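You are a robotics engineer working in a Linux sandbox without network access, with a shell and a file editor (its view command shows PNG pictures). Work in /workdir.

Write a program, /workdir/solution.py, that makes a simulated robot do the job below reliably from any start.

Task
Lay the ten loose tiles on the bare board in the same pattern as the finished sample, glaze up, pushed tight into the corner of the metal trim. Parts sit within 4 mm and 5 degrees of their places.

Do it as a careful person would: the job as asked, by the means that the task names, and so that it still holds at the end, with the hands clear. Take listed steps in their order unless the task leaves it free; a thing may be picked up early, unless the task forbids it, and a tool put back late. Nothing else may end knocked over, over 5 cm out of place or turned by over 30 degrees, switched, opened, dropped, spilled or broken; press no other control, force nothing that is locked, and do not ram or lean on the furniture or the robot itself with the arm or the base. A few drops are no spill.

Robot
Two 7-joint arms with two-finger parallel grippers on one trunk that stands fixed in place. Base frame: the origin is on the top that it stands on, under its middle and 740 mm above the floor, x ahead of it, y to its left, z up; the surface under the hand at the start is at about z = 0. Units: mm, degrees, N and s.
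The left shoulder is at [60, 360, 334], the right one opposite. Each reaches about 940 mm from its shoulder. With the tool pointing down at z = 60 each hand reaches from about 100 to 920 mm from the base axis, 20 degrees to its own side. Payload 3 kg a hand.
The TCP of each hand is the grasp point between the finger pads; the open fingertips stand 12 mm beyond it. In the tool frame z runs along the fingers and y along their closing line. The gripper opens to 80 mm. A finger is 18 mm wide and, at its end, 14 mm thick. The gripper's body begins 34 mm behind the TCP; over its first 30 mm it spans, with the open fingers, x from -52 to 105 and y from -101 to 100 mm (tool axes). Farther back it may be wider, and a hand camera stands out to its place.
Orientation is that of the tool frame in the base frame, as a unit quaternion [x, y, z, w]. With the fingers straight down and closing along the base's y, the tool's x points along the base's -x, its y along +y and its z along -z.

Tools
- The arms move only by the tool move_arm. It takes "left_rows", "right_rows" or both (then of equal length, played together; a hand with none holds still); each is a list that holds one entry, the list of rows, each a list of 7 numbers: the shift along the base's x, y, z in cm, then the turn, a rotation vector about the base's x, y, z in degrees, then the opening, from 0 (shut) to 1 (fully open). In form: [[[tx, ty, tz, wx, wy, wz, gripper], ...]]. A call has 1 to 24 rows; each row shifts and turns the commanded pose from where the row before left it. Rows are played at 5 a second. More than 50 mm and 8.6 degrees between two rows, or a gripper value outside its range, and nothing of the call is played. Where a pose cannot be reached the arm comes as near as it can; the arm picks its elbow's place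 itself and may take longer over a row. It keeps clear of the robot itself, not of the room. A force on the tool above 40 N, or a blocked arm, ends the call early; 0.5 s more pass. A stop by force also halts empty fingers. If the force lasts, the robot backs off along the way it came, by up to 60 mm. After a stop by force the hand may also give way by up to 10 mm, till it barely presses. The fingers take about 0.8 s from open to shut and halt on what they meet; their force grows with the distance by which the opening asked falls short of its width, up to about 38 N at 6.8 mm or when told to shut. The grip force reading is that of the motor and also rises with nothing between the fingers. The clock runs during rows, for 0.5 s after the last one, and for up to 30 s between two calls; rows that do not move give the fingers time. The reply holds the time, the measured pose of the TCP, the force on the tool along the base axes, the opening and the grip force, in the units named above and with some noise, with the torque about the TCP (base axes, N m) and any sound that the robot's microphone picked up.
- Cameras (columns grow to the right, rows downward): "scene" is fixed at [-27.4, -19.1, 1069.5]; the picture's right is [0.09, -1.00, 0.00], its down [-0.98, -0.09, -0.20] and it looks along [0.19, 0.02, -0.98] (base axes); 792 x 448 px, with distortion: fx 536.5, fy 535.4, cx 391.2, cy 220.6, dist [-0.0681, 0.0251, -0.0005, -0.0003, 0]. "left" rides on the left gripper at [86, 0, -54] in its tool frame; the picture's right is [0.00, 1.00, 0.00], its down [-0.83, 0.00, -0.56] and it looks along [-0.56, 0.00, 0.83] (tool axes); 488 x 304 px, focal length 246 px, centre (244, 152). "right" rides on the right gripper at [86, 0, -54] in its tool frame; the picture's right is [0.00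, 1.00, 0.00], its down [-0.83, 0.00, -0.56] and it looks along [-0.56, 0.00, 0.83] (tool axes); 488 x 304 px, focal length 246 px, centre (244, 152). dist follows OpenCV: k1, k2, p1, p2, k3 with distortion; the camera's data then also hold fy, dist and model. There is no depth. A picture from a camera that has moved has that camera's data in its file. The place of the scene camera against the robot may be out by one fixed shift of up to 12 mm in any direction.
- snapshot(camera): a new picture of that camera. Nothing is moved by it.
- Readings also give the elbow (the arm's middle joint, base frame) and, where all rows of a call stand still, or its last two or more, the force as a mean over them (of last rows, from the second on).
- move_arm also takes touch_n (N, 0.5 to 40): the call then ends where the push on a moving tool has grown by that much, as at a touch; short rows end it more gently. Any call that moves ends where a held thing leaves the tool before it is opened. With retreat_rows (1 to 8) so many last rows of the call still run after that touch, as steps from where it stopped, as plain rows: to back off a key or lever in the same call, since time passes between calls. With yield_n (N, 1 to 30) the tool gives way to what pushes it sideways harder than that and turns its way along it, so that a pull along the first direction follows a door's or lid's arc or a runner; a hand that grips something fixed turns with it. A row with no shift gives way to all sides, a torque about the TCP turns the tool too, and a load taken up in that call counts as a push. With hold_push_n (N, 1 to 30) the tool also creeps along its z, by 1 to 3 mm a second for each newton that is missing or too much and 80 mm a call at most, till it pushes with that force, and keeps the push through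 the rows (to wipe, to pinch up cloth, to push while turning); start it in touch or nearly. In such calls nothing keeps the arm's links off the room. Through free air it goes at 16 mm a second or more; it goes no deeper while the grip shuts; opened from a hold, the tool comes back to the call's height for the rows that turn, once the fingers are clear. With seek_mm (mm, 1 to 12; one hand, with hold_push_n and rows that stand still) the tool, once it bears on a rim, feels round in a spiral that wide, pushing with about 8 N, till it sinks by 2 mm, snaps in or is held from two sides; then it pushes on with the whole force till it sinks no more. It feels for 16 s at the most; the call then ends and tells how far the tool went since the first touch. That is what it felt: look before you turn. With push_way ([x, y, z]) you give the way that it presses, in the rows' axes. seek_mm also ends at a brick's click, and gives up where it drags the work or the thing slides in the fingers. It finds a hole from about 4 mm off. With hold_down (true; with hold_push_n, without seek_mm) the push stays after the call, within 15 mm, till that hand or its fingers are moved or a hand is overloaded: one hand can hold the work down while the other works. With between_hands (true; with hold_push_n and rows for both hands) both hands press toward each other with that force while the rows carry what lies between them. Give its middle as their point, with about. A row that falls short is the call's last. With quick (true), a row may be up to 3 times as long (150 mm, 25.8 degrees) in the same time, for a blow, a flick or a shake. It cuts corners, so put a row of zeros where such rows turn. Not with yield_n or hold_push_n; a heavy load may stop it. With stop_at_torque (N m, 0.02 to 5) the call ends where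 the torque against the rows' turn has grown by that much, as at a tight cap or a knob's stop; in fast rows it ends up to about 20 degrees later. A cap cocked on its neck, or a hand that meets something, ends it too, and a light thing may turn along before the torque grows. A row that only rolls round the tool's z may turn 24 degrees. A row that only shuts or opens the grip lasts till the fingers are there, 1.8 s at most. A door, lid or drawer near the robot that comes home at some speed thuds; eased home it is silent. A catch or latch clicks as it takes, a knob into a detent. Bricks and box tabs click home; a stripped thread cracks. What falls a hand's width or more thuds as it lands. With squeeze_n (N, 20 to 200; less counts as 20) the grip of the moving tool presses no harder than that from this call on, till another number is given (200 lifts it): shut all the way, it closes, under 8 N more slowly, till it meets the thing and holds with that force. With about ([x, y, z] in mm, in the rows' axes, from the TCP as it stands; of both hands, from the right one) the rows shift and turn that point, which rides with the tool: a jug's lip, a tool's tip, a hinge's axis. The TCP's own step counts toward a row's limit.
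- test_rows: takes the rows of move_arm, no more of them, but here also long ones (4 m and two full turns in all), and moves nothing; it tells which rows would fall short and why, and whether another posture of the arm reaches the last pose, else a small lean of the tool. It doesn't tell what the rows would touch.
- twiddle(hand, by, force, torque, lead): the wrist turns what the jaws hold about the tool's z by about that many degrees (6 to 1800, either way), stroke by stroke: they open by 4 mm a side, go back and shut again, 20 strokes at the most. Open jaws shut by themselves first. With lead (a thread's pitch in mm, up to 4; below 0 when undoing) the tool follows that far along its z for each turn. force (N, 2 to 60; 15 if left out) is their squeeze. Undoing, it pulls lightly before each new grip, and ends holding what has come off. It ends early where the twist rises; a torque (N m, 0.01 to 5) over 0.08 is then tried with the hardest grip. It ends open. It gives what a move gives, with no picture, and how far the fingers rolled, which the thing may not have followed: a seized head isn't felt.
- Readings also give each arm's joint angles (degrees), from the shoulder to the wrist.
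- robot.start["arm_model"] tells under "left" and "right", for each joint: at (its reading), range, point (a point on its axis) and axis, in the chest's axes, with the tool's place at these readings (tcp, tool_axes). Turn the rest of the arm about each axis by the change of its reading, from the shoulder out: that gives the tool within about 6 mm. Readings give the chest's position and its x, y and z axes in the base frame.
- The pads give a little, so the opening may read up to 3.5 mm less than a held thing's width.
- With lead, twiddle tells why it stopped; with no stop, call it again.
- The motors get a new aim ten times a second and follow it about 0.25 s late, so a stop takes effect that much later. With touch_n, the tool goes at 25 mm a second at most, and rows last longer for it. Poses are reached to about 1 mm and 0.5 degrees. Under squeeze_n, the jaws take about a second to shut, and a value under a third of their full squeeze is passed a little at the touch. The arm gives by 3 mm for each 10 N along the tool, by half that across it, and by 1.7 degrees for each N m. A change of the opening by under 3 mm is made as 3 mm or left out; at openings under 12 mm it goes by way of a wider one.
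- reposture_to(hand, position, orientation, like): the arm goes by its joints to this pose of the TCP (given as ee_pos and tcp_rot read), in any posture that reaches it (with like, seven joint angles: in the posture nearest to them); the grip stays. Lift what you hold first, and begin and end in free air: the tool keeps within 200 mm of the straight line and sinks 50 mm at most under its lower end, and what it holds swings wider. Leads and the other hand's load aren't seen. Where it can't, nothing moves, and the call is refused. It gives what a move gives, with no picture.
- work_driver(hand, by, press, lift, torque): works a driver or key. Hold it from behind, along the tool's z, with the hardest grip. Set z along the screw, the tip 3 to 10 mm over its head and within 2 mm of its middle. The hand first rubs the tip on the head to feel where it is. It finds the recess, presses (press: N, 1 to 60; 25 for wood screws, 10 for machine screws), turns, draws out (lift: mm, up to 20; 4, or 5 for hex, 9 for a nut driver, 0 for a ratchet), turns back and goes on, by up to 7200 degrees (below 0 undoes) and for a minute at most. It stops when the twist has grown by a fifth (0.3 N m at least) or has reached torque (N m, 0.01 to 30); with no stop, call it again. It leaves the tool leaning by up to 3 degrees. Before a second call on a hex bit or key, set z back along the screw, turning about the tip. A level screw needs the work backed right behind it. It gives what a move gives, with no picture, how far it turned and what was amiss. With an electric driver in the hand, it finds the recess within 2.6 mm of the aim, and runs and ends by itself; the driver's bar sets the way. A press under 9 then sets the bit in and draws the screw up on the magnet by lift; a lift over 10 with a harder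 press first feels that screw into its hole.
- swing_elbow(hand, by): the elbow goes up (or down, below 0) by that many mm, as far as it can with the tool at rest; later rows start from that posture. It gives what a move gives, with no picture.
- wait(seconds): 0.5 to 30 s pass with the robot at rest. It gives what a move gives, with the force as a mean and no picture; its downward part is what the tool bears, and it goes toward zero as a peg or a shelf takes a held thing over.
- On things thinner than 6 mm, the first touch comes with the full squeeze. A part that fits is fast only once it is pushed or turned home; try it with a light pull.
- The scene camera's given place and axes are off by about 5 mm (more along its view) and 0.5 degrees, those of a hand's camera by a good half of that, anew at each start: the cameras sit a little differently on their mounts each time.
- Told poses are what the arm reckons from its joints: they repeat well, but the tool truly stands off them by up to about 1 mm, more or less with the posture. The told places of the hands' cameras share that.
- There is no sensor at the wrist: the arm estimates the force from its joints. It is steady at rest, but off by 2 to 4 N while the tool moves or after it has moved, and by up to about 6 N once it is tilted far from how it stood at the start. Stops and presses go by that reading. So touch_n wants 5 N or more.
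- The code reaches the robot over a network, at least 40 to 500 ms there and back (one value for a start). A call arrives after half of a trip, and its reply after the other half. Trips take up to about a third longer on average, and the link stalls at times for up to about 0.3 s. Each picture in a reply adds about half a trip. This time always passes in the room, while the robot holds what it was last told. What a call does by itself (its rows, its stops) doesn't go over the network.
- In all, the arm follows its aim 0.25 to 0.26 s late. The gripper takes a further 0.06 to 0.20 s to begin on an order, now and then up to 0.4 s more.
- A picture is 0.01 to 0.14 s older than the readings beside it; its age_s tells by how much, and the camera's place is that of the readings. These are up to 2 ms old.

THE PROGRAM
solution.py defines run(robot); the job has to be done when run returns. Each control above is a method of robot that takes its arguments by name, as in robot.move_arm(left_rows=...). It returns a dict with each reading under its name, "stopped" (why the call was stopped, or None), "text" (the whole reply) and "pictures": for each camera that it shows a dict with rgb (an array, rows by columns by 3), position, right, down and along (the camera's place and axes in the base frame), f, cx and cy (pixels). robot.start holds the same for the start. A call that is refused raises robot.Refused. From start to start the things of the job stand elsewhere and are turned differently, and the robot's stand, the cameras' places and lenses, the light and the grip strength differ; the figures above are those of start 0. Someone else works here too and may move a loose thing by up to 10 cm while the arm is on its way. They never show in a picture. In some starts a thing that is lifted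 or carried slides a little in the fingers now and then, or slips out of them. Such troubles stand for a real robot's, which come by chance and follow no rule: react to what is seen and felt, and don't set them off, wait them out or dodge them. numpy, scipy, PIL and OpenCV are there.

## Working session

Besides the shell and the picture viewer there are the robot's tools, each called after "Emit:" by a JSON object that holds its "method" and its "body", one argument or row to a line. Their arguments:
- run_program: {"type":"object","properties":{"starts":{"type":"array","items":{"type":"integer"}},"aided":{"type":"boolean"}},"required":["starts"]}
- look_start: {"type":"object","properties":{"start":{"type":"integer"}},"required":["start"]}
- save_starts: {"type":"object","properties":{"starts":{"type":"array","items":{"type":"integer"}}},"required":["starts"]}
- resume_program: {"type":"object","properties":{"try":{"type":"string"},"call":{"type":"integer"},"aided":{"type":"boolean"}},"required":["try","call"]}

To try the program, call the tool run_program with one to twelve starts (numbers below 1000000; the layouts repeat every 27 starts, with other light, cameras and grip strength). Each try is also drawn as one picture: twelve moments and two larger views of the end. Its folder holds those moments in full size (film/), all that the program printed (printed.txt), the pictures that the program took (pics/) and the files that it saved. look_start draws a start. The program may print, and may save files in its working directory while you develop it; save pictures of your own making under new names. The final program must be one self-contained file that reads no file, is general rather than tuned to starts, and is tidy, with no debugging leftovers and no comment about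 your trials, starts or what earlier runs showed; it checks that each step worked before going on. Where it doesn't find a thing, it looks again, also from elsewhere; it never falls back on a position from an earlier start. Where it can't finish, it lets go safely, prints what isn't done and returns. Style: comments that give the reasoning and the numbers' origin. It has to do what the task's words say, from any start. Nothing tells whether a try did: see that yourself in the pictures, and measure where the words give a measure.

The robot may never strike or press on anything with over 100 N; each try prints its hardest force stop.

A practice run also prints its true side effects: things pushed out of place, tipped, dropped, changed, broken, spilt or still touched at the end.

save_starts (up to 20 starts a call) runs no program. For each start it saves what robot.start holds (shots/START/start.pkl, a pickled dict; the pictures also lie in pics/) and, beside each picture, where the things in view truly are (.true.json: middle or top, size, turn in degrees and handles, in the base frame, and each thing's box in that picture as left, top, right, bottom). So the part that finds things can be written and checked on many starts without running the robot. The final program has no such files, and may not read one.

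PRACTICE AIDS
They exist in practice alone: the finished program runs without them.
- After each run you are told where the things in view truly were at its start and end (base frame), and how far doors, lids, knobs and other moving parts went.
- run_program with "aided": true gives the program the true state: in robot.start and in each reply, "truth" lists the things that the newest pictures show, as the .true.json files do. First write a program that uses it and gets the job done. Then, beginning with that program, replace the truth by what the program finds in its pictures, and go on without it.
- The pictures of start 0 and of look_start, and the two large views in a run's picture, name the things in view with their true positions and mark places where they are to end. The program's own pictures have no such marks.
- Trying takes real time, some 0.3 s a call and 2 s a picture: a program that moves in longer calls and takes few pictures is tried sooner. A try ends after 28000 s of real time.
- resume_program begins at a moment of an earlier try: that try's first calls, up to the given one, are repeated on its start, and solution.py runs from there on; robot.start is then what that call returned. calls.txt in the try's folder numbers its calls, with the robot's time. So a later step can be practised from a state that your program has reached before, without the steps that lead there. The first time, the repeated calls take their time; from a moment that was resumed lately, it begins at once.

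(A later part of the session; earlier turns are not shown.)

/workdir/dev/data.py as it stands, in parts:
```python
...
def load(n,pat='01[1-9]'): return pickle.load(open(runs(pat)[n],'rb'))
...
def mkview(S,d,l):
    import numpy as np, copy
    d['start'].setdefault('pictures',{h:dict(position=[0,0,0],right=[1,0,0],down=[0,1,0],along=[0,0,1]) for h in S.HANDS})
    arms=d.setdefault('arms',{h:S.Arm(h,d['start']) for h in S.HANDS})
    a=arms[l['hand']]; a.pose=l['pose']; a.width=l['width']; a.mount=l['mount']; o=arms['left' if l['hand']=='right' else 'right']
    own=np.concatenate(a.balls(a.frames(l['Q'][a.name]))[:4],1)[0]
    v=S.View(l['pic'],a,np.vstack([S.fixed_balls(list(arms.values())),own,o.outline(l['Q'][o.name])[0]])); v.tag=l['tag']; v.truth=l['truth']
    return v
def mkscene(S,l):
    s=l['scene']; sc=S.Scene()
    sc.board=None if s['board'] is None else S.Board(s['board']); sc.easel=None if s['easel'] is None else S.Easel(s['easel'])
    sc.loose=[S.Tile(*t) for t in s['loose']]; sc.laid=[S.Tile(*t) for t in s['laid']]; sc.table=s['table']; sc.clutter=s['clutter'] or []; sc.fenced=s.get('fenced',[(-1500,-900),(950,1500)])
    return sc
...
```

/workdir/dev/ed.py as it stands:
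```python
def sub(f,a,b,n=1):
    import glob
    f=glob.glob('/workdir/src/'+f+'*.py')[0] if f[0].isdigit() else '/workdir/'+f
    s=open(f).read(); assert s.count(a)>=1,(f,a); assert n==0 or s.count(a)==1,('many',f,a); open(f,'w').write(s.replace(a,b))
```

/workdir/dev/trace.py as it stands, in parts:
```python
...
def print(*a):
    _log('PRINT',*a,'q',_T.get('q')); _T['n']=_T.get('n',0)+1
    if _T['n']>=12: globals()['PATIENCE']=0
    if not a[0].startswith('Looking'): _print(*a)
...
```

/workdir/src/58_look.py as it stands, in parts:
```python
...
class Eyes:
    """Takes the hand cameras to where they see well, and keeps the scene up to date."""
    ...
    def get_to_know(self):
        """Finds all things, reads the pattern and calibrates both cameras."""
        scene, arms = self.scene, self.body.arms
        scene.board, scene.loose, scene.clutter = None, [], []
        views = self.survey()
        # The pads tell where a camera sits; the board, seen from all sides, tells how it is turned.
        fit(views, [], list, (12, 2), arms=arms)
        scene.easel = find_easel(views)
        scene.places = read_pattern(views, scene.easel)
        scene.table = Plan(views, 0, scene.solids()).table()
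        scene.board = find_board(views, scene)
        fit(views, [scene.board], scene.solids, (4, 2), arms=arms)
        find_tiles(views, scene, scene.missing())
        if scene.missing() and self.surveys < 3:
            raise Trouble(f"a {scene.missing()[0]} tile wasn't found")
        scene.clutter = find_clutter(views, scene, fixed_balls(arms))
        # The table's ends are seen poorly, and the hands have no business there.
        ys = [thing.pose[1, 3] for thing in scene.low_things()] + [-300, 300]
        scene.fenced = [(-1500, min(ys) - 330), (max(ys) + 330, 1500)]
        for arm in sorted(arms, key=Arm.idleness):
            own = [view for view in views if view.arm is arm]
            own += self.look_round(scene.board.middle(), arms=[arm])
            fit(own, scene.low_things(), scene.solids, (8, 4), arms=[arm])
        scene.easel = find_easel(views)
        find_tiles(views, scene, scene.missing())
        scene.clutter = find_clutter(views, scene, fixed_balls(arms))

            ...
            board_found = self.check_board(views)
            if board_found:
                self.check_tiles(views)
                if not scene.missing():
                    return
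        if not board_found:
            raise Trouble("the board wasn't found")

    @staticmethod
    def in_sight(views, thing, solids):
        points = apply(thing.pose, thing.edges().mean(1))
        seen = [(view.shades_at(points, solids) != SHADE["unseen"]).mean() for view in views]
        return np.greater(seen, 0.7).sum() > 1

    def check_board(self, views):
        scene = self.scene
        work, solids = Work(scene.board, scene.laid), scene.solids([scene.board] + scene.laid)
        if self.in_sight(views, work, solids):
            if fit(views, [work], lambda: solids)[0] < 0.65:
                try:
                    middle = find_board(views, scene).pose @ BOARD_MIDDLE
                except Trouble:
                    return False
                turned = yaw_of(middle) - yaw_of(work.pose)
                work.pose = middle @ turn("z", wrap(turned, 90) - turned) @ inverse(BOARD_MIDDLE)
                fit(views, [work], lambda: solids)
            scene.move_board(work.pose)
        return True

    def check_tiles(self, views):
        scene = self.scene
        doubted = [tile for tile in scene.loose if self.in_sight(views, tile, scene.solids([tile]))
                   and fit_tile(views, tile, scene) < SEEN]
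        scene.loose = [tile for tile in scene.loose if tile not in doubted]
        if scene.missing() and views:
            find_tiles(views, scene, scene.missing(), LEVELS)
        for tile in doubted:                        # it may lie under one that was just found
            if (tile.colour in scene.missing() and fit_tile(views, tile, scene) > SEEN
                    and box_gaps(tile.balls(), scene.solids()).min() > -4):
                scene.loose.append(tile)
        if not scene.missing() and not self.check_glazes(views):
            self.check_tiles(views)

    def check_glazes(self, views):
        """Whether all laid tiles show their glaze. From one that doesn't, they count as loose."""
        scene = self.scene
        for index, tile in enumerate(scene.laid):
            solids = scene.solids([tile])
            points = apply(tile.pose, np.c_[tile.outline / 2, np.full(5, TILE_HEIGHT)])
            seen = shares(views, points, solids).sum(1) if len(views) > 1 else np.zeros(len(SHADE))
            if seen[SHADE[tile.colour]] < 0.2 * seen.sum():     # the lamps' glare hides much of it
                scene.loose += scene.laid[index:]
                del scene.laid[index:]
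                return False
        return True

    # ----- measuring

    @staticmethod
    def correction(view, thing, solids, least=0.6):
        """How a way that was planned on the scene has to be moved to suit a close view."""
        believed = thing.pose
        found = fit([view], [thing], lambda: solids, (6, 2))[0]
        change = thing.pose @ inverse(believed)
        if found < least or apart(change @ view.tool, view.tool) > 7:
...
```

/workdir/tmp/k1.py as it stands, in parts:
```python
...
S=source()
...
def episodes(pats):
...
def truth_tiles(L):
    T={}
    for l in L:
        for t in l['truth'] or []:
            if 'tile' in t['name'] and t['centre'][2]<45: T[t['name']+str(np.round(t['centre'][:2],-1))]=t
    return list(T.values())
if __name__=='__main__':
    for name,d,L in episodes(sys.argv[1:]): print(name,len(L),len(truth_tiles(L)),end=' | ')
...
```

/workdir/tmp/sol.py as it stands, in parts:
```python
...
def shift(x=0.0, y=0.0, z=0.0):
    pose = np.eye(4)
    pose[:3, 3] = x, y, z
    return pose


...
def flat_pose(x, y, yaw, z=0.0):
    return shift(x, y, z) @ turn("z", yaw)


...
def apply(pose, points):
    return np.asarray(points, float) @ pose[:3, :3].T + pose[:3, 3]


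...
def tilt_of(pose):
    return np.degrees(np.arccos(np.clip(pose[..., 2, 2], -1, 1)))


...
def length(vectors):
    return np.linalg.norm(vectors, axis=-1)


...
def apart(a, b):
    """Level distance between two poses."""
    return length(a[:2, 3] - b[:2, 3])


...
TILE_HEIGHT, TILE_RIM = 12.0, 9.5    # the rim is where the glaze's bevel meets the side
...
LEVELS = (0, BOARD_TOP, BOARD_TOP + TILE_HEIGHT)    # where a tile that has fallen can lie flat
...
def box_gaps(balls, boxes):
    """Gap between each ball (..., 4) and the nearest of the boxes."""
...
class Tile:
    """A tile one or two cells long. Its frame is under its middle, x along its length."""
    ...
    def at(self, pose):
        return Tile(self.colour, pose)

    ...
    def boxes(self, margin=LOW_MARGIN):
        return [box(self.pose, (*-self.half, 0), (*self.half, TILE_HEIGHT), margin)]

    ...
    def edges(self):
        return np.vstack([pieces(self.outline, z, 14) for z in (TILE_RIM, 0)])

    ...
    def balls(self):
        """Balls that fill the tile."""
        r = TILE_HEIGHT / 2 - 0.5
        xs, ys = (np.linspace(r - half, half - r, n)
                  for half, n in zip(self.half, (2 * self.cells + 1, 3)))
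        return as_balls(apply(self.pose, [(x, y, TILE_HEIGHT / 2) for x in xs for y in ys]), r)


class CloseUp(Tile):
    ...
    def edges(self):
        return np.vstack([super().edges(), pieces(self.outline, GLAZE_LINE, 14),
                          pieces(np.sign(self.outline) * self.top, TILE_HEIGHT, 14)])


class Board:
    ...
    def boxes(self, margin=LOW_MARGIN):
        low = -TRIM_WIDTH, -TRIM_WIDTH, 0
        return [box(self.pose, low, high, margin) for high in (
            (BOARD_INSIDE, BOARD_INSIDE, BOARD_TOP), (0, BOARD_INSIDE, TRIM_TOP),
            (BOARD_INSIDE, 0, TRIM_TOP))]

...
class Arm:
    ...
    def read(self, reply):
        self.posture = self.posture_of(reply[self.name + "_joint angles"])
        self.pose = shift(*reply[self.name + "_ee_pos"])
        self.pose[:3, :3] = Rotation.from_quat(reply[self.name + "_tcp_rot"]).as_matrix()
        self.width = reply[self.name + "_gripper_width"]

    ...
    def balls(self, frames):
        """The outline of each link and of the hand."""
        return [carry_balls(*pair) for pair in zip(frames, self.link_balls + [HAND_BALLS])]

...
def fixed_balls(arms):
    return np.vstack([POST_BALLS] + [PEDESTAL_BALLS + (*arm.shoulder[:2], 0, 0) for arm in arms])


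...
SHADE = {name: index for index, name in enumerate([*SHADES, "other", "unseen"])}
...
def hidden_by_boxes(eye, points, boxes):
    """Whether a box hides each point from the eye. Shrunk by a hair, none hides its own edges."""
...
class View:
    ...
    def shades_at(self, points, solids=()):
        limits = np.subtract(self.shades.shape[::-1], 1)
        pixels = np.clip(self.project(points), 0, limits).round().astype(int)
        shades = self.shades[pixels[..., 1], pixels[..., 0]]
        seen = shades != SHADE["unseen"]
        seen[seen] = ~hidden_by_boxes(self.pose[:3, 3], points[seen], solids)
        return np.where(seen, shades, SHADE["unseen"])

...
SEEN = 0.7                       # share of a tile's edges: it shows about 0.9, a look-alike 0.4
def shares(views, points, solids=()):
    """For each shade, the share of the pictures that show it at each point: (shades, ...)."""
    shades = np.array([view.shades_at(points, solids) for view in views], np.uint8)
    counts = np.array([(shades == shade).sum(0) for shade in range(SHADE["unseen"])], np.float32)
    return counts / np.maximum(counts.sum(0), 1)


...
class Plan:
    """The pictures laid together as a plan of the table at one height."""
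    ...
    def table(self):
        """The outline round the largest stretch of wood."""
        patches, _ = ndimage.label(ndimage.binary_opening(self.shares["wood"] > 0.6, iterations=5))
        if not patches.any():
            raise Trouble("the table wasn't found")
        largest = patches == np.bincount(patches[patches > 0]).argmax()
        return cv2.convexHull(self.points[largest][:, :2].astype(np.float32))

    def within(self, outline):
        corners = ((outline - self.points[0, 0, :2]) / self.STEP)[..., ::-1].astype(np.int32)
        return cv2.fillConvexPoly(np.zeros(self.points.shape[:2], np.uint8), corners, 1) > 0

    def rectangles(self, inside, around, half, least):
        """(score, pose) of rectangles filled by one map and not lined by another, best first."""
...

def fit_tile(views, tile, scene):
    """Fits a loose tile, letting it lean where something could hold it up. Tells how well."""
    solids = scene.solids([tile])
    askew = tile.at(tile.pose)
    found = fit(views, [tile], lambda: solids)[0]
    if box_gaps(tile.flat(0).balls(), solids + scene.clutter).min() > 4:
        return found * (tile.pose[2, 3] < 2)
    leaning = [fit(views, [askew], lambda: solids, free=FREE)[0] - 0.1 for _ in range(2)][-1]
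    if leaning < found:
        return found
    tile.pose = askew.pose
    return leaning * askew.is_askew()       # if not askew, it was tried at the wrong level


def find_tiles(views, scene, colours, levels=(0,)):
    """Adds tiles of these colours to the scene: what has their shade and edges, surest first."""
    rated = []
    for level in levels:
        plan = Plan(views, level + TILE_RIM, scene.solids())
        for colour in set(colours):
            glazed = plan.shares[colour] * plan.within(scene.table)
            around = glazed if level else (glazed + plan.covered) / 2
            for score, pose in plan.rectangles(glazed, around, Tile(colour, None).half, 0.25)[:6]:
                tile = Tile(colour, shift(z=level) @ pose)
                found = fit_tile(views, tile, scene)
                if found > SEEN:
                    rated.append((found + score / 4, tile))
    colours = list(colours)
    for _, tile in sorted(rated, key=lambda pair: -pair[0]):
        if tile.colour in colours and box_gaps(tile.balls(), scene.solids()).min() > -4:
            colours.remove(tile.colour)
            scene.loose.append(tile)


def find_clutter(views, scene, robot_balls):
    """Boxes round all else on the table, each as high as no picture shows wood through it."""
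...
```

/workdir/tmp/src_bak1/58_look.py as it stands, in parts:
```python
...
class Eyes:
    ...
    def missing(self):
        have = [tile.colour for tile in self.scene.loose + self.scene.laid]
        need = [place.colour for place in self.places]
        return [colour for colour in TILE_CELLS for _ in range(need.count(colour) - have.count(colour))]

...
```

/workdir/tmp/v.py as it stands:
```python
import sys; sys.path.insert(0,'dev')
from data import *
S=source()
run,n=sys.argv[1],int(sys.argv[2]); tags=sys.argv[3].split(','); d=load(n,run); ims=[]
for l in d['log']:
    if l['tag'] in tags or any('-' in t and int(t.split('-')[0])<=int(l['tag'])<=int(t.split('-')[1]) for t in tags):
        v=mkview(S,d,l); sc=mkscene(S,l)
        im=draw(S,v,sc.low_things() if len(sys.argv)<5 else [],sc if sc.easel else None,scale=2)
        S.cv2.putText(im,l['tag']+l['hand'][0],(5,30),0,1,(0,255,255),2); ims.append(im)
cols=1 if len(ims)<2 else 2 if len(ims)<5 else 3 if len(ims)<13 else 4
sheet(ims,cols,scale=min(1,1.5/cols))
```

```bash
cd /workdir && sed -i "s/a=max(int(m.group(1)) for l in log\[:i\] if (m:=re.match(r'\\\\\[(\\\\d+)',l)) and ('PRINT' in l or 'lower' in l))/a=max([0]+[int(m.group(1)) for l in log[:i] if (m:=re.match(r'\\\\[(\\\\d+)',l)) and ('PRINT' in l or 'lower' in l or 'get_to' in l)])/" tmp/k1.py && grep -n "a=max" tmp/k1.py && python3 tmp/k1.py 017 018 019
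```

```text
16:                    b=int(re.match(r'\[(\d+)',line).group(1)); a=max([0]+[int(m.group(1)) for l in log[:i] if (m:=re.match(r'\[(\d+)',l)) and ('PRINT' in l or 'lower' in l or 'get_to' in l)])
017.135.343 4 10 | 017.135.367 4 10 | 017.135.427 4 10 | 017.135.554 4 10 | 017.135.575 4 10 | 017.135.596 4 10 | 017.135.623 4 10 | 017.136.107 20 10 | 017.136.135 4 10 | 017.136.153 4 10 | 017.136.241 4 10 | 017.136.250 4 10 | 017.136.258 4 10 | 017.136.266 4 10 | 017.136.274 4 10 | 017.138.107 4 10 | 017.138.133 4 10 | 017.138.159 4 10 | 017.147.122 4 10 | 017.147.261 16 10 | 017.147.294 2 10 | 017.147.303 3 10 | 017.147.311 4 10 | 017.147.422 4 10 | 017.147.497 4 10 | 019.147.295 4 10 | 019.147.306 4 10 | 019.147.372 4 10 | 019.147.423 4 10 | 019.147.434 4 10 | 019.147.445 4 10 | 019.147.456 4 10 | 019.147.467 4 10 | 019.147.478 4 10 | 019.162.285 36 10 | 019.162.366 36 10 | 019.162.452 36 10 | 019.162.540 36 10 | 019.162.623 36 10 | 019.162.708 36 10 | 019.162.774 32 10 | 019.162.840 32 10 | 019.162.922 36 10 | 019.163.226 4 10 | 019.163.238 4 10 | 019.163.251 4 10 | 019.163.410 4 10 | 019.163.460 4 10 | 019.163.515 4 10 | 019.163.526 4 10 | 019.163.537 4 10 | 019.163.557 4 10 | 019.163.570 4 10 | 019.166.322 4 10 | 019.166.336 4 10 | 019.169.115 4 10 | 019.169.131 4 10 | 019.169.184 4 10 | 019.169.201 4 10 | 019.169.389 4 10 | 019.169.483 2 10 | 019.182.429 4 10 | [{'name': 'bare backer board', 'centre': [254.0, 81.0, 12.0], 'size': [226.0, 226.0, 24.0], 'yaw': -91.0, 'tilt': 0, 'foot_top_z': [0.0, 24.0]}, {'name': 'yellow square tile', 'centre': [334.0, 160.0, 19.0], 'size': [51.0, 51.0, 12.0], 'yaw': -91.0, 'tilt': 0, 'foot_top_z': [13.0, 25.0]}, {'name': 'white oblong tile', 'centre': [257.0, 161.0, 19.0], 'size': [103.0, 51.0, 12.0], 'yaw': -1.0, 'tilt': 0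, 'foot_top_z': [13.0, 25.0]}]
```

```bash
cd /workdir && cat > tmp/k2.py <<'EOF'
import sys; sys.path.insert(0,'tmp')
from k1 import *
import pickle
def feats(views,tile,sc):
    solids=sc.solids([tile])
    pts=S.apply(tile.pose,tile.edges().mean(1))
    n=sum((v.shades_at(pts,solids)!=7).mean()>.7 for v in views)
    top=S.apply(tile.pose,[(x,y,S.TILE_HEIGHT) for x in np.linspace(-1,1,2*tile.cells+1)*(tile.half[0]-8) for y in (-17,0,17)])
    sh=S.shares(views,top,solids).sum(1); g=sh[S.SHADE[tile.colour]]/max(sh.sum(),1e-6)
    return n,g
out=[]
seen=set()
for name,d,L in episodes(sys.argv[1:]):
    key=(name.split('.')[1],tuple(np.round(L[0]['pose'][:2,3],-2)))
    if key in seen: continue
    seen.add(key)
    views=[mkview(S,d,l) for l in L[:20]]; sc=mkscene(S,L[0])
    T=truth_tiles(L[-1:])
    sc.laid=[]; sc.loose=[S.Tile(t['name'].split()[0],S.flat_pose(*t['centre'][:2],t['yaw'],min(S.LEVELS,key=lambda z:abs(z-t['foot_top_z'][0])))) for t in T]
    all_=list(sc.loose)
    # leave out the loose ones that are near the view's middle
    gone=[t for t in all_ if t.pose[2,3]<2]
    sc.loose=[t for t in all_ if t not in gone[::2]]
    for level in S.LEVELS:
        plan=S.Plan(views,level+S.TILE_RIM,sc.solids())
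        for colour in S.TILE_CELLS:
            glazed=plan.shares[colour]*plan.within(sc.table); around=glazed if level else (glazed+plan.covered)/2
            for score,pose in plan.rectangles(glazed,around,S.Tile(colour,None).half,.25)[:6]:
                tile=S.Tile(colour,S.shift(z=level)@pose); found=S.fit_tile(views,tile,sc)
                if found<.55: continue
                ok=any(t.colour==colour and S.length((t.pose-tile.pose)[:3,3])<6 for t in gone[::2])
                gap=S.box_gaps(tile.balls(),sc.solids()).min()
                if gap<-4 and not ok: continue
                near=min(S.apart(t.pose,tile.pose) for t in gone[::2] or all_)
                n,g=feats(views,tile,sc)
                out.append((name,ok,colour,found,score,n,g,tile.pose,near))
pickle.dump(out,open('tmp/k2_%s.pkl'%sys.argv[1],'wb'))
EOF
(python3 tmp/k2.py 017 & python3 tmp/k2.py 019; wait); cat > tmp/k3.py <<'EOF'
import pickle,numpy as np
o=pickle.load(open('tmp/k2_017.pkl','rb'))+pickle.load(open('tmp/k2_019.pkl','rb'))
np.set_printoptions(precision=2,suppress=True,linewidth=200)
for n in (0,1,2):
    t=np.array([x[3:7] for x in o if x[1] and min(x[5],2)==n]); print('true n=',n,len(t),np.percentile(t,[0,5,50],axis=0).tolist() if len(t) else '')
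print('ghosts')
for x in o:
    if not x[1] and x[3]>.65: print(x[0],x[2],np.array(x[3:7]),x[7][:3,3].round(),round(np.degrees(np.arccos(x[7][2,2]))),round(x[8]))
EOF
python3 tmp/k3.py
```

```text
true n= 0 4 [[0.9210526315789473, 0.6813074946403503, 0.0, 1.0], [0.9268947368421052, 0.6813074946403503, 0.0, 1.0], [0.98, 0.7072201073169708, 0.0, 1.0]]
true n= 1 10 [[0.8666666666666667, 0.33790522813796997, 1.0, 0.3333333432674408], [0.8717886178861789, 0.44294109642505647, 1.0, 0.4383333370089531], [0.9676071055381401, 0.8850707709789276, 1.0, 1.0]]
true n= 2 51 [[0.6205673758865248, 0.3344419300556183, 2.0, 0.44907405972480774], [0.6983854563946097, 0.3974499851465225, 2.0, 0.519696980714798], [0.95, 0.905659556388855, 6.0, 1.0]]
ghosts
017.135.343 blue [0.85 0.82 0.   0.67] [ 361. -141.   25.] 0 295
017.135.343 blue [0.69 0.82 0.   0.71] [ 361. -132.   25.] 0 304
017.135.343 white [0.78 0.64 1.   1.  ] [286. -34.  25.] 0 249/workdir/tmp/k3.py:8: RuntimeWarning: invalid value encountered in arccos
  if not x[1] and x[3]>.65: print(x[0],x[2],np.array(x[3:7]),x[7][:3,3].round(),round(np.degrees(np.arccos(x[7][2,2]))),round(x[8]))
Traceback (most recent call last):
  File "/workdir/tmp/k3.py", line 8, in <module>
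    if not x[1] and x[3]>.65: print(x[0],x[2],np.array(x[3:7]),x[7][:3,3].round(),round(np.degrees(np.arccos(x[7][2,2]))),round(x[8]))
                                                                                  ~~~~~^^^^^^^^^^^^^^^^^^^^^^^^^^^^^^^^^^
ValueError: cannot convert float NaN to integer
```

```bash
cd /workdir && sed -i 's/np.arccos(x\[7\]\[2,2\])/np.arccos(min(1,x[7][2,2]))/' tmp/k3.py && cat >> tmp/k3.py <<'EOF'
print('weak true')
for x in o:
    if x[1] and (x[3]<.85 or x[6]<.6): print(x[0],x[2],np.array(x[3:7]),x[7][:3,3].round(),round(np.degrees(np.arccos(min(1,x[7][2,2])))),round(x[8]))
EOF
python3 tmp/k3.py | tail -n +4
```

```text
ghosts
017.135.343 blue [0.85 0.82 0.   0.67] [ 361. -141.   25.] 0 295
017.135.343 blue [0.69 0.82 0.   0.71] [ 361. -132.   25.] 0 304
017.135.343 white [0.78 0.64 1.   1.  ] [286. -34.  25.] 0 249
017.135.367 white [0.72 0.75 1.   1.  ] [285. -25.  25.] 0 241
017.135.427 yellow [0.84 0.89 1.   0.56] [387.   5.  25.] 0 123
017.135.427 green [0.81 0.67 4.   0.8 ] [277. -57.  25.] 0 178
017.135.427 white [0.86 0.71 2.   0.76] [312.  14.  25.] 0 100
017.135.427 white [0.91 0.66 3.   0.98] [356. -43.  25.] 0 158
017.135.554 yellow [0.87 0.93 1.   0.7 ] [226. -77.  25.] 0 2
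017.135.554 yellow [0.79 0.91 3.   0.67] [389.   4.  25.] 0 2
017.135.554 green [0.92 0.76 1.   0.8 ] [236.  -1.  25.] 0 2
017.135.554 green [0.89 0.76 4.   0.98] [ 325. -116.   25.] 0 3
017.135.554 white [0.9  0.74 2.   0.76] [316.  13.  25.] 0 4
017.135.554 white [0.77 0.7  3.   0.76] [365. -44.  25.] 0 7
017.135.554 white [0.68 0.63 2.   1.  ] [337. -14.  25.] 0 34
017.136.135 green [1.   0.67 0.   1.  ] [112. 115.  13.] 0 22
017.138.133 white [0.99 0.36 1.   0.43] [ 204. -332.    0.] 0 1
017.147.122 green [0.7  0.67 0.   1.  ] [192. 263.  13.] 0 454
017.147.261 yellow [0.66 0.51 2.   0.87] [ 243. -942.  -27.] 17 428
017.147.261 white [0.67 0.46 1.   0.7 ] [  489. -1209.     0.] 0 759
017.147.261 white [0.72 0.46 1.   0.67] [  485. -1205.    22.] 27 755
017.147.261 yellow [0.75 0.39 3.   0.54] [ 336. -961.   13.] 0 472
017.147.261 white [0.68 0.52 1.   0.7 ] [  485. -1204.    13.] 0 753
017.147.261 yellow [0.8  0.38 1.   0.22] [  337. -1210.    -5.] 39 710
017.147.261 blue [0.75 0.79 6.   0.91] [ 371. -131.   25.] 0 155
017.147.311 white [0.69 0.45 0.   0.6 ] [ 283. -812.    0.] 0 313
017.147.311 white [0.69 0.45 0.   0.6 ] [ 283. -812.    0.] 0 313
017.147.311 white [0.79 0.43 0.   0.44] [ 271. -800.   13.] 0 298
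017.147.311 white [0.79 0.43 0.   0.44] [ 271. -800.   13.] 0 298
017.147.311 white [0.75 0.43 0.   0.44] [ 271. -800.   13.] 0 298
017.147.311 white [0.75 0.43 0.   0.44] [ 271. -800.   13.] 0 298
017.147.311 white [0.79 0.43 0.   0.44] [ 271. -800.   13.] 0 298
017.147.311 white [0.75 0.43 0.   0.44] [ 271. -800.   13.] 0 298
017.147.311 white [0.78 0.4  0.   0.56] [ 259. -789.   25.] 0 283
017.147.311 white [0.78 0.4  0.   0.56] [ 259. -789.   25.] 0 283
017.147.311 white [0.68 0.4  0.   0.43] [ 270. -800.   39.] 53 297
017.147.311 white [0.78 0.4  0.   0.56] [ 259. -789.   25.] 0 283
017.147.311 white [0.78 0.4  0.   0.56] [ 259. -789.   25.] 0 283
017.147.422 yellow [0.91 0.91 1.   0.67] [374. -22.  25.] 0 344
017.147.422 white [0.88 0.4  0.   0.62] [346. -75.  25.] 0 330
019.147.295 yellow [0.84 0.77 1.   0.56] [374. -24.  25.] 0 346
019.147.295 blue [0.77 0.81 1.   0.67] [ 363. -173.   25.] 0 236
019.147.295 green [0.93 0.92 1.   1.  ] [ 307. -146.   25.] 0 290
019.147.372 blue [0.68 0.74 1.   0.67] [ 363. -171.   25.] 0 237
019.147.423 white [0.72 0.62 1.   0.73] [ 247. -733.    0.] 0 432
019.147.423 white [0.71 0.55 1.   0.93] [307. -35.  25.] 0 384
019.162.285 white [0.7  0.51 1.   0.7 ] [  488. -1209.     0.] 0 789
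019.162.285 yellow [0.69 0.47 0.   0.86] [ 487. -174.   13.] 0 203
019.162.285 white [0.68 0.55 1.   0.53] [  484. -1202.    13.] 0 782
019.162.285 yellow [0.82 0.37 1.   0.44] [  337. -1211.    -6.] 45 782
019.162.452 white [0.88 0.45 0.   0.88] [  488. -1206.     0.] 0 786
019.162.452 yellow [0.71 0.39 1.   0.44] [  288. -1041.    82.] 17 615
019.162.452 yellow [0.74 0.39 1.   0.33] [  287. -1041.    78.] 9 615
019.162.452 yellow [0.74 0.39 1.   0.33] [  287. -1039.    80.] 14 613
019.162.452 yellow [0.67 0.39 1.   0.44] [  288. -1040.    83.] 16 615
019.162.452 white [0.92 0.31 0.   0.62] [  488. -1196.    13.] 0 776
019.162.452 yellow [0.74 0.38 1.   0.11] [  287. -1061.    75.] 15 636
019.162.452 yellow [0.76 0.38 1.   0.11] [  282. -1081.    65.] 12 656
019.162.452 yellow [0.74 0.38 1.   0.33] [  287. -1041.    78.] 9 615
019.162.452 yellow [0.74 0.38 1.   0.33] [  287. -1041.    78.] 9 615
019.162.540 yellow [0.71 0.51 2.   0.67] [ 238. -926.    0.] 0 511
019.162.540 white [0.68 0.47 1.   0.73] [  488. -1209.     0.] 0 789
019.162.540 yellow [0.69 0.44 1.   0.  ] [  334. -1226.     3.] 48 796
019.162.540 yellow [0.71 0.4  3.   0.57] [ 335. -959.   13.] 0 530
019.162.540 white [0.69 0.51 1.   0.6 ] [  484. -1203.    13.] 0 783
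019.162.540 yellow [ 0.7   0.69 11.    0.79] [363. -41.  25.] 0 248
019.162.540 yellow [0.69 0.34 1.   0.56] [  341. -1232.   -41.] 33 802
019.162.774 white [0.67 0.61 1.   0.71] [  486. -1211.    13.] 20 791
019.162.774 white [0.7  0.58 1.   0.78] [  484. -1207.    22.] 26 786
019.162.774 yellow [ 0.8   0.74 10.    0.82] [363. -43.  25.] 0 246
019.162.840 white [0.68 0.54 3.   0.76] [  488. -1207.     0.] 0 788
019.162.840 white [ 0.85  0.9  11.    0.96] [ 345. -320.   13.] 0 51
019.163.226 white [0.75 0.37 0.   0.29] [ 267. -411.   19.] 51 386
019.163.226 white [0.75 0.26 1.   0.2 ] [ 343. -408.    0.] 0 338
019.163.226 blue [1.   0.75 1.   0.33] [342. -77.  13.] 0 183
019.163.226 white [0.97 0.85 1.   0.93] [115.   4.  13.] 0 424
019.163.226 white [0.79 0.85 1.   0.8 ] [396. 150.  25.] 0 297
019.163.226 white [0.93 0.84 1.   0.77] [124.  42.  25.] 0 428
019.163.410 green [0.83 0.86 4.   0.95] [272. 104.  25.] 0 219
019.163.410 white [0.95 0.67 3.   0.8 ] [346.  74.  25.] 0 266
019.163.515 white [0.81 0.34 0.   0.71] [ 84. -25.   0.] 0 23
019.163.515 green [0.65 0.5  1.   0.3 ] [275. 120.  25.] 0 231
019.163.515 green [0.72 0.46 2.   0.44] [391. 213.  25.] 0 380
019.169.115 white [0.97 0.51 1.   0.67] [ 92. 134.   0.] 0 1
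019.169.115 white [0.69 0.34 0.   0.43] [358. 160.   0.] 0 66
019.169.131 blue [1.   0.39 0.   1.  ] [ 341. -306.   13.] 0 188
019.169.131 blue [1.   0.39 0.   1.  ] [ 342. -306.   13.] 0 188
019.169.131 blue [1.   0.39 0.   1.  ] [ 342. -306.   13.] 0 187
019.169.131 blue [1.   0.39 0.   1.  ] [ 341. -306.   13.] 0 187
019.169.131 blue [1.   0.39 0.   1.  ] [ 341. -306.   13.] 0 187
019.169.131 blue [1.   0.35 0.   1.  ] [ 335. -281.   25.] 0 204
019.169.131 blue [1.   0.35 0.   1.  ] [ 335. -282.   25.] 0 204
019.169.131 blue [1.   0.35 0.   1.  ] [ 335. -281.   25.] 0 205
019.169.131 blue [1.   0.35 0.   1.  ] [ 335. -282.   25.] 0 204
019.169.131 blue [1.   0.35 0.   1.  ] [ 335. -282.   25.] 0 204
019.169.389 blue [0.77 0.77 1.   0.67] [372.  63.  25.] 0 347
019.169.389 white [0.88 0.69 2.   0.87] [276.  39.  25.] 0 260
019.169.389 white [0.77 0.61 2.   0.83] [221. -15.  25.] 0 184
019.169.483 yellow [0.71 0.43 0.   1.  ] [ 215. -928.   18.] 54 473
019.169.483 white [0.71 0.72 1.   0.8 ] [ 337. -796.  -31.] 9 358
019.169.483 white [0.75 0.7  1.   0.87] [ 233. -754.    0.] 0 299
019.169.483 yellow [0.76 0.56 0.   0.75] [ 214. -912.   24.] 60 457
019.169.483 yellow [0.92 0.26 0.   0.6 ] [ 223. -981.   13.] 0 526
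019.169.483 white [0.69 0.74 1.   0.67] [ 334. -688.   13.] 0 256
019.169.483 white [0.69 0.74 1.   0.67] [ 334. -688.   13.] 0 256
019.169.483 white [0.79 0.7  1.   0.87] [ 223. -814.  -25.] 9 359
019.169.483 white [0.67 0.65 1.   0.73] [  501. -1034.    13.] 0 640
019.169.483 white [0.71 0.64 1.   0.8 ] [ 251. -682.  -20.] 7 228
019.169.483 yellow [0.67 0.61 1.   1.  ] [  304. -1174.    25.] 0 723
019.169.483 white [0.67 0.7  1.   0.53] [ 334. -666.   25.] 0 236
019.169.483 white [0.67 0.67 1.   0.73] [ 500. -989.   25.] 0 599
019.182.429 blue [0.83 0.77 0.   1.  ] [324.  -5.  30.] 5 281
019.182.429 blue [0.88 0.74 0.   1.  ] [327.  -2.  25.] 0 285
019.182.429 blue [0.69 0.3  0.   0.5 ] [ 388. -566.   27.] 18 316
weak true
017.136.135 yellow [0.76 0.74 4.   0.69] [439. 449.   0.] 0 0
017.138.133 green [0.99 0.63 1.   0.57] [ 204. -332.    0.] 0 1
017.147.303 blue [0.81 0.84 3.   0.89] [ 170. -520.    0.] 0 0
019.162.285 yellow [ 0.62  0.36 11.    0.49] [ 309. -283.    0.] 0 0
019.162.285 white [ 0.71  0.78 11.    0.98] [ 345. -318.    0.] 0 1
019.162.452 yellow [ 0.76  0.39 11.    0.53] [ 309. -283.    0.] 0 0
019.162.540 yellow [0.67 0.33 5.   0.45] [ 310. -283.    0.] 0 1
019.162.540 white [0.78 0.81 6.   0.98] [ 344. -318.    0.] 0 1
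019.162.774 yellow [0.68 0.4  9.   0.51] [ 309. -283.    0.] 0 1
019.162.774 white [0.79 0.8  9.   0.97] [ 345. -318.    0.] 0 1
019.162.840 yellow [ 0.77  0.42 12.    0.55] [ 310. -284.    0.] 0 1
019.169.115 green [0.97 0.34 1.   0.33] [ 92. 134.   0.] 0 1
019.169.131 blue [0.84 0.93 2.   1.  ] [211. 279.   0.] 0 0
```

```bash
cd /workdir && python3 - <<'EOF'
import sys; sys.path.insert(0,'tmp')
from k1 import *
d=load(162,'019')
for l in d['log']:
    if 195<int(l['tag'])<225: print(l['tag'],[(t['name'][:5],t['centre'],t['yaw'],t['tilt'],t['foot_top_z']) for t in l['truth'] if 'tile' in t['name'] and t['centre'][1]<-250 and t['centre'][1]>-350 and t['centre'][2]<45])
EOF
python3 tmp/v.py 019 162 205-216 x
```

```text
211 [('yello', [309.0, -283.0, 6.0], 7.0, 0, [0.0, 12.0]), ('green', [193.0, -310.0, 6.0], 16.0, 0, [0.0, 12.0]), ('white', [345.0, -319.0, 15.0], 113.0, 10, [0.0, 29.0])]
213 [('yello', [309.0, -283.0, 6.0], 7.0, 0, [0.0, 12.0]), ('green', [193.0, -310.0, 6.0], 16.0, 0, [0.0, 12.0]), ('white', [345.0, -319.0, 15.0], 113.0, 10, [0.0, 29.0])]
215 [('yello', [309.0, -283.0, 6.0], 7.0, 0, [0.0, 12.0]), ('green', [193.0, -310.0, 6.0], 16.0, 0, [0.0, 12.0]), ('white', [345.0, -319.0, 15.0], 113.0, 10, [0.0, 29.0])]
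217 [('yello', [309.0, -283.0, 6.0], 7.0, 0, [0.0, 12.0]), ('green', [193.0, -310.0, 6.0], 16.0, 0, [0.0, 12.0]), ('white', [345.0, -319.0, 15.0], 113.0, 10, [0.0, 29.0])]
221 [('yello', [309.0, -283.0, 6.0], 7.0, 0, [0.0, 12.0]), ('green', [193.0, -310.0, 6.0], 16.0, 0, [0.0, 12.0]), ('white', [345.0, -319.0, 15.0], 113.0, 10, [0.0, 29.0])]
223 [('yello', [309.0, -283.0, 6.0], 7.0, 0, [0.0, 12.0]), ('green', [193.0, -310.0, 6.0], 16.0, 0, [0.0, 12.0]), ('white', [345.0, -319.0, 15.0], 113.0, 10, [0.0, 29.0])]
```

View /workdir/tmp/o.png

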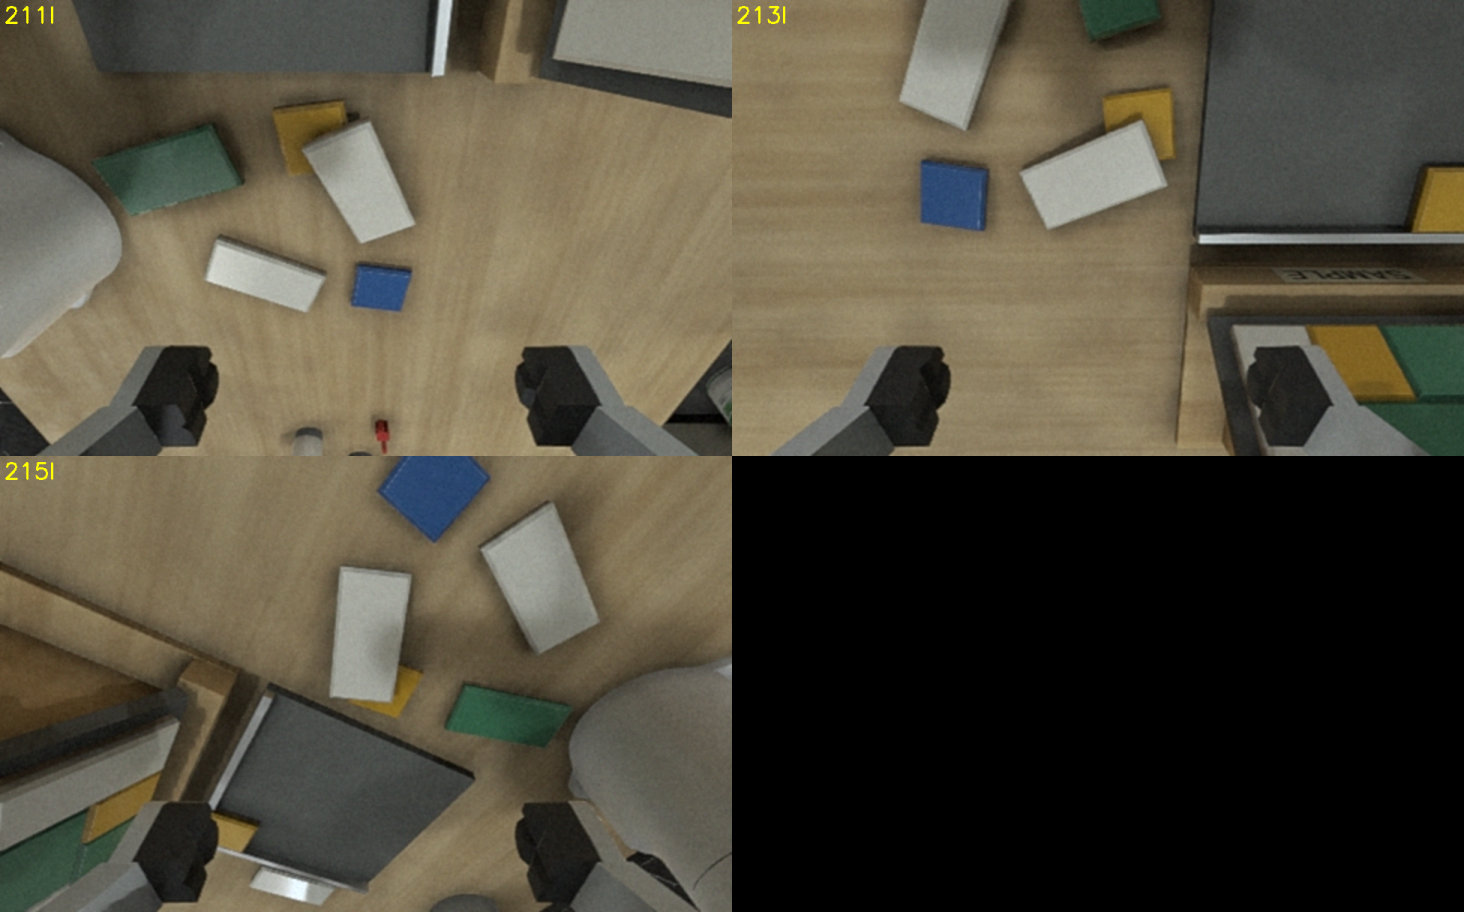

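```bash
cd /workdir && python3 - <<'EOF'
import sys; sys.path.insert(0,'dev')
from ed import sub
sub('45','''def fit_tile(views, tile, scene):''','''def in_sight(views, thing, solids):
    """Whether two pictures show most of a thing. One can't tell a height, nor white from glare."""
    points = apply(thing.pose, thing.edges().mean(1))
    solids = solids + thing.solids()
    alone = [~hidden_by_boxes(view.pose[:3, 3], points, thing.solids()) for view in views]
    seen = [view.shades_at(points, solids) != SHADE["unseen"] for view in views]
    return sum(part.sum() > 0.6 * whole.sum() for part, whole in zip(seen, alone)) > 1


def fit_tile(views, tile, scene):''')
sub('45','''def find_tiles(views, scene, colours, levels=(0,)):
    """Adds tiles of these colours to the scene: what has their shade and edges, surest first."""
    rated = []
    for level in levels:
        plan = Plan(views, level + TILE_RIM, scene.solids())
        for colour in set(colours):''','''def find_tiles(views, scene, levels=(0,)):
    """Adds the missing tiles to the scene: what has their shade and edges, surest first."""
    rated, solids = [], scene.solids()
    for level in levels if views and scene.missing() else ():
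        plan = Plan(views, level + TILE_RIM, solids)
        for colour in set(scene.missing()):
            known = [tile.boxes(8)[0] for tile in scene.laid + scene.loose if tile.colour == colour]''')
sub('45','''                if found > SEEN:
                    rated.append((found + score / 4, tile))
    colours = list(colours)
    for _, tile in sorted(rated, key=lambda pair: -pair[0]):
        if tile.colour in colours and box_gaps(tile.balls(), scene.solids()).min() > -4:
            colours.remove(tile.colour)
            scene.loose.append(tile)''','''                # Right over tiles of its colour, it is more likely those seen once more.
                echo = np.mean(box_gaps(tile.at(shift(z=-TILE_HEIGHT) @ tile.pose).balls(), known) < -5)
                if found > SEEN and in_sight(views, tile, solids):
                    rated.append((found + score - echo ** 2, tile))
    for rating, tile in sorted(rated, key=lambda pair: -pair[0]):
        if (rating > 1 and tile.colour in scene.missing()
                and box_gaps(tile.balls(), scene.solids()).min() > -4):
            scene.loose.append(tile)''')
sub('58','''        find_tiles(views, scene, scene.missing())
        if scene''','''        find_tiles(views, scene)
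        if scene''')
sub('58','''        find_tiles(views, scene, scene.missing())
        scene.clutter''','''        find_tiles(views, scene)
        scene.clutter''')
sub('58','''        scene.clutter = find_clutter(views, scene, fixed_balls(arms))

''','''        scene.clutter = find_clutter(views, scene, fixed_balls(arms))
        scene.table[..., 1] = scene.table[..., 1].clip(scene.fenced[0][1], scene.fenced[1][0])

''')
sub('58','''    @staticmethod
    def in_sight(views, thing, solids):
        points = apply(thing.pose, thing.edges().mean(1))
        seen = [(view.shades_at(points, solids) != SHADE["unseen"]).mean() for view in views]
        return np.greater(seen, 0.7).sum() > 1

''','')
sub('58','if self.in_sight(views, work, solids):','if in_sight(views, scene.board, scene.solids([scene.board] + scene.laid)):')
s=open('src/58_look.py').read()
a=s.index('    def check_tiles'); b=s.index('    # ----- measuring')
s=s[:a]+'''    def check_tiles(self, views):
        scene = self.scene
        find_tiles(views, scene, LEVELS)            # first one that fell, as it may hide another
        if not scene.missing():
            self.check_glazes(views)
        scene.loose = [tile for tile in scene.loose if not in_sight(views, tile, scene.solids([tile]))
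                       or fit_tile(views, tile, scene) > SEEN]
        find_tiles(views, scene, LEVELS)

    def check_glazes(self, views):
        """Whether all laid tiles are there. From one that shows bare board, they count as loose."""
        scene = self.scene
        for index, tile in enumerate(scene.laid):
            solids = scene.solids([tile])
            if in_sight(views, tile, scene.solids(scene.laid)):
                points = apply(tile.pose, np.c_[tile.outline / 2, np.full(5, TILE_HEIGHT)])
                seen = shares(views, points, solids).mean(1)
                if seen[SHADE["grey"]] > 0.6 and seen[SHADE[tile.colour]] < 0.1:
                    scene.loose += scene.laid[index + 1:]
                    del scene.laid[index:]
                    return False
        return True

'''+s[b:]
s=s.replace("in_sight(views, scene.board, scene.solids([scene.board] + scene.laid))","in_sight(views, scene.board, solids)")
open('src/58_look.py','w').write(s)
EOF
cat > tmp/k4.py <<'EOF'
import sys; sys.path.insert(0,'tmp')
from k1 import *
class B: pass
def report(sc,T):
    out=[]
    for t in sc.loose+sc.laid:
        c=S.apply(t.pose,(0,0,6)); m=min((x for x in T if x['name'].startswith(t.colour)),key=lambda x:S.length(c-x['centre']))
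        if S.length(c-m['centre'])>3.5 or abs(S.tilt_of(t.pose)-m['tilt'])>2.5: out.append(f"BAD {t.colour} {c.round()} {S.tilt_of(t.pose):.0f} vs {m['centre']} {m['tilt']}")
        elif m['tilt']>2: out.append(f'tilted ok {c.round()} {S.tilt_of(t.pose):.0f}')
    return out
if __name__=='__main__':
  for name,d,L in episodes(sys.argv[1].split(',')):
    if len(sys.argv)>2 and name not in sys.argv[2:]: continue
    if name.startswith('019.162') and name!='019.162.285': continue
    views=[mkview(S,d,l) for l in L[:4]]; sc=mkscene(S,L[0]); sc.places=places; b=B(); b.scene=sc; E=S.Eyes(b); t=time.time(); laid=len(sc.laid); m=sc.missing()
    ok=E.check_board(views)
    if ok: E.check_tiles(views)
    print(name,ok,m,'->',sc.missing(),laid-len(sc.laid),report(sc,truth_tiles(L[3:4] or L[-1:])),round(time.time()-t),flush=True)
EOF
(python3 tmp/k4.py 017 > tmp/a.txt 2>&1 & python3 tmp/k4.py 019 > tmp/b.txt 2>&1; wait); cat tmp/a.txt tmp/b.txt | cut -c1-260
```

```text
017.135.343 True [] -> [] 0 [] 0
017.135.367 True [] -> [] 0 [] 0
017.135.427 True [] -> [] 0 [] 1
017.135.554 True [] -> [] 0 ['BAD blue [375. -98.  19.] 0 vs [377.0, -95.0, 19.0] 0'] 0
017.135.575 True [] -> [] 0 [] 0
017.135.596 True [] -> [] 0 [] 0
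017.135.623 True [] -> [] 0 [] 0
017.136.107 True ['white', 'white', 'blue', 'blue', 'green'] -> ['white', 'white', 'green'] 0 ['BAD blue [324.  36.  19.] 0 vs [328.0, 26.0, 6.0] 0'] 14
017.136.135 True [] -> [] 0 [] 0
017.136.153 True ['yellow'] -> [] 0 [] 2
017.136.241 True [] -> [] 0 [] 0
017.136.250 True [] -> [] 0 [] 0
017.136.258 True [] -> [] 0 [] 0
017.136.266 True [] -> [] 0 [] 0
017.136.274 True [] -> [] 0 [] 0
017.138.107 True ['white'] -> [] 0 [] 4
017.138.133 True [] -> [] 0 [] 0
017.138.159 True ['white'] -> [] 0 ['tilted ok [357. 100.  12.] 16'] 4
017.147.122 True [] -> [] 0 [] 4
017.147.261 True [] -> [] 0 [] 0
017.147.294 True [] -> [] 0 [] 0
017.147.303 True [] -> [] 0 [] 0
017.147.311 True [] -> [] 0 [] 0
017.147.422 True [] -> [] 0 [] 0
017.147.497 True [] -> [] 0 [] 0
019.147.295 True [] -> [] 0 [] 0
019.147.306 True [] -> [] 0 [] 0
019.147.372 True [] -> [] 0 [] 0
019.147.423 True [] -> [] 0 [] 0
019.147.434 True [] -> [] 0 [] 0
019.147.445 True [] -> [] 0 [] 0
019.147.456 True [] -> [] 0 [] 0
019.147.467 True [] -> [] 0 [] 0
019.147.478 True [] -> [] 0 [] 0
019.162.285 True ['white', 'blue', 'green', 'green'] -> ['blue', 'green', 'green'] 0 ['tilted ok [ 345. -319.   14.] 10'] 13
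019.163.226 True [] -> [] 0 [] 0
019.163.238 True [] -> [] 0 [] 0
019.163.251 True [] -> [] 0 [] 0
019.163.410 True ['green'] -> [] 0 [] 4
019.163.460 True [] -> [] 0 [] 0
019.163.515 True [] -> [] 0 [] 0
019.163.526 True [] -> [] 0 [] 0
019.163.537 True [] -> [] 0 [] 0
019.163.557 True ['yellow'] -> [] 0 [] 2
019.163.570 True [] -> [] 0 [] 0
019.166.322 True [] -> [] 0 [] 4
019.166.336 True [] -> [] 0 [] 0
019.169.115 True ['white'] -> [] 0 [] 4
019.169.131 True [] -> [] 0 [] 4
019.169.184 True ['white'] -> [] 0 [] 4
019.169.201 True [] -> [] 0 [] 4
019.169.389 True [] -> [] 0 [] 0
019.169.483 True ['white'] -> [] 0 [] 3
019.182.429 True [] -> [] 0 [] 0
```

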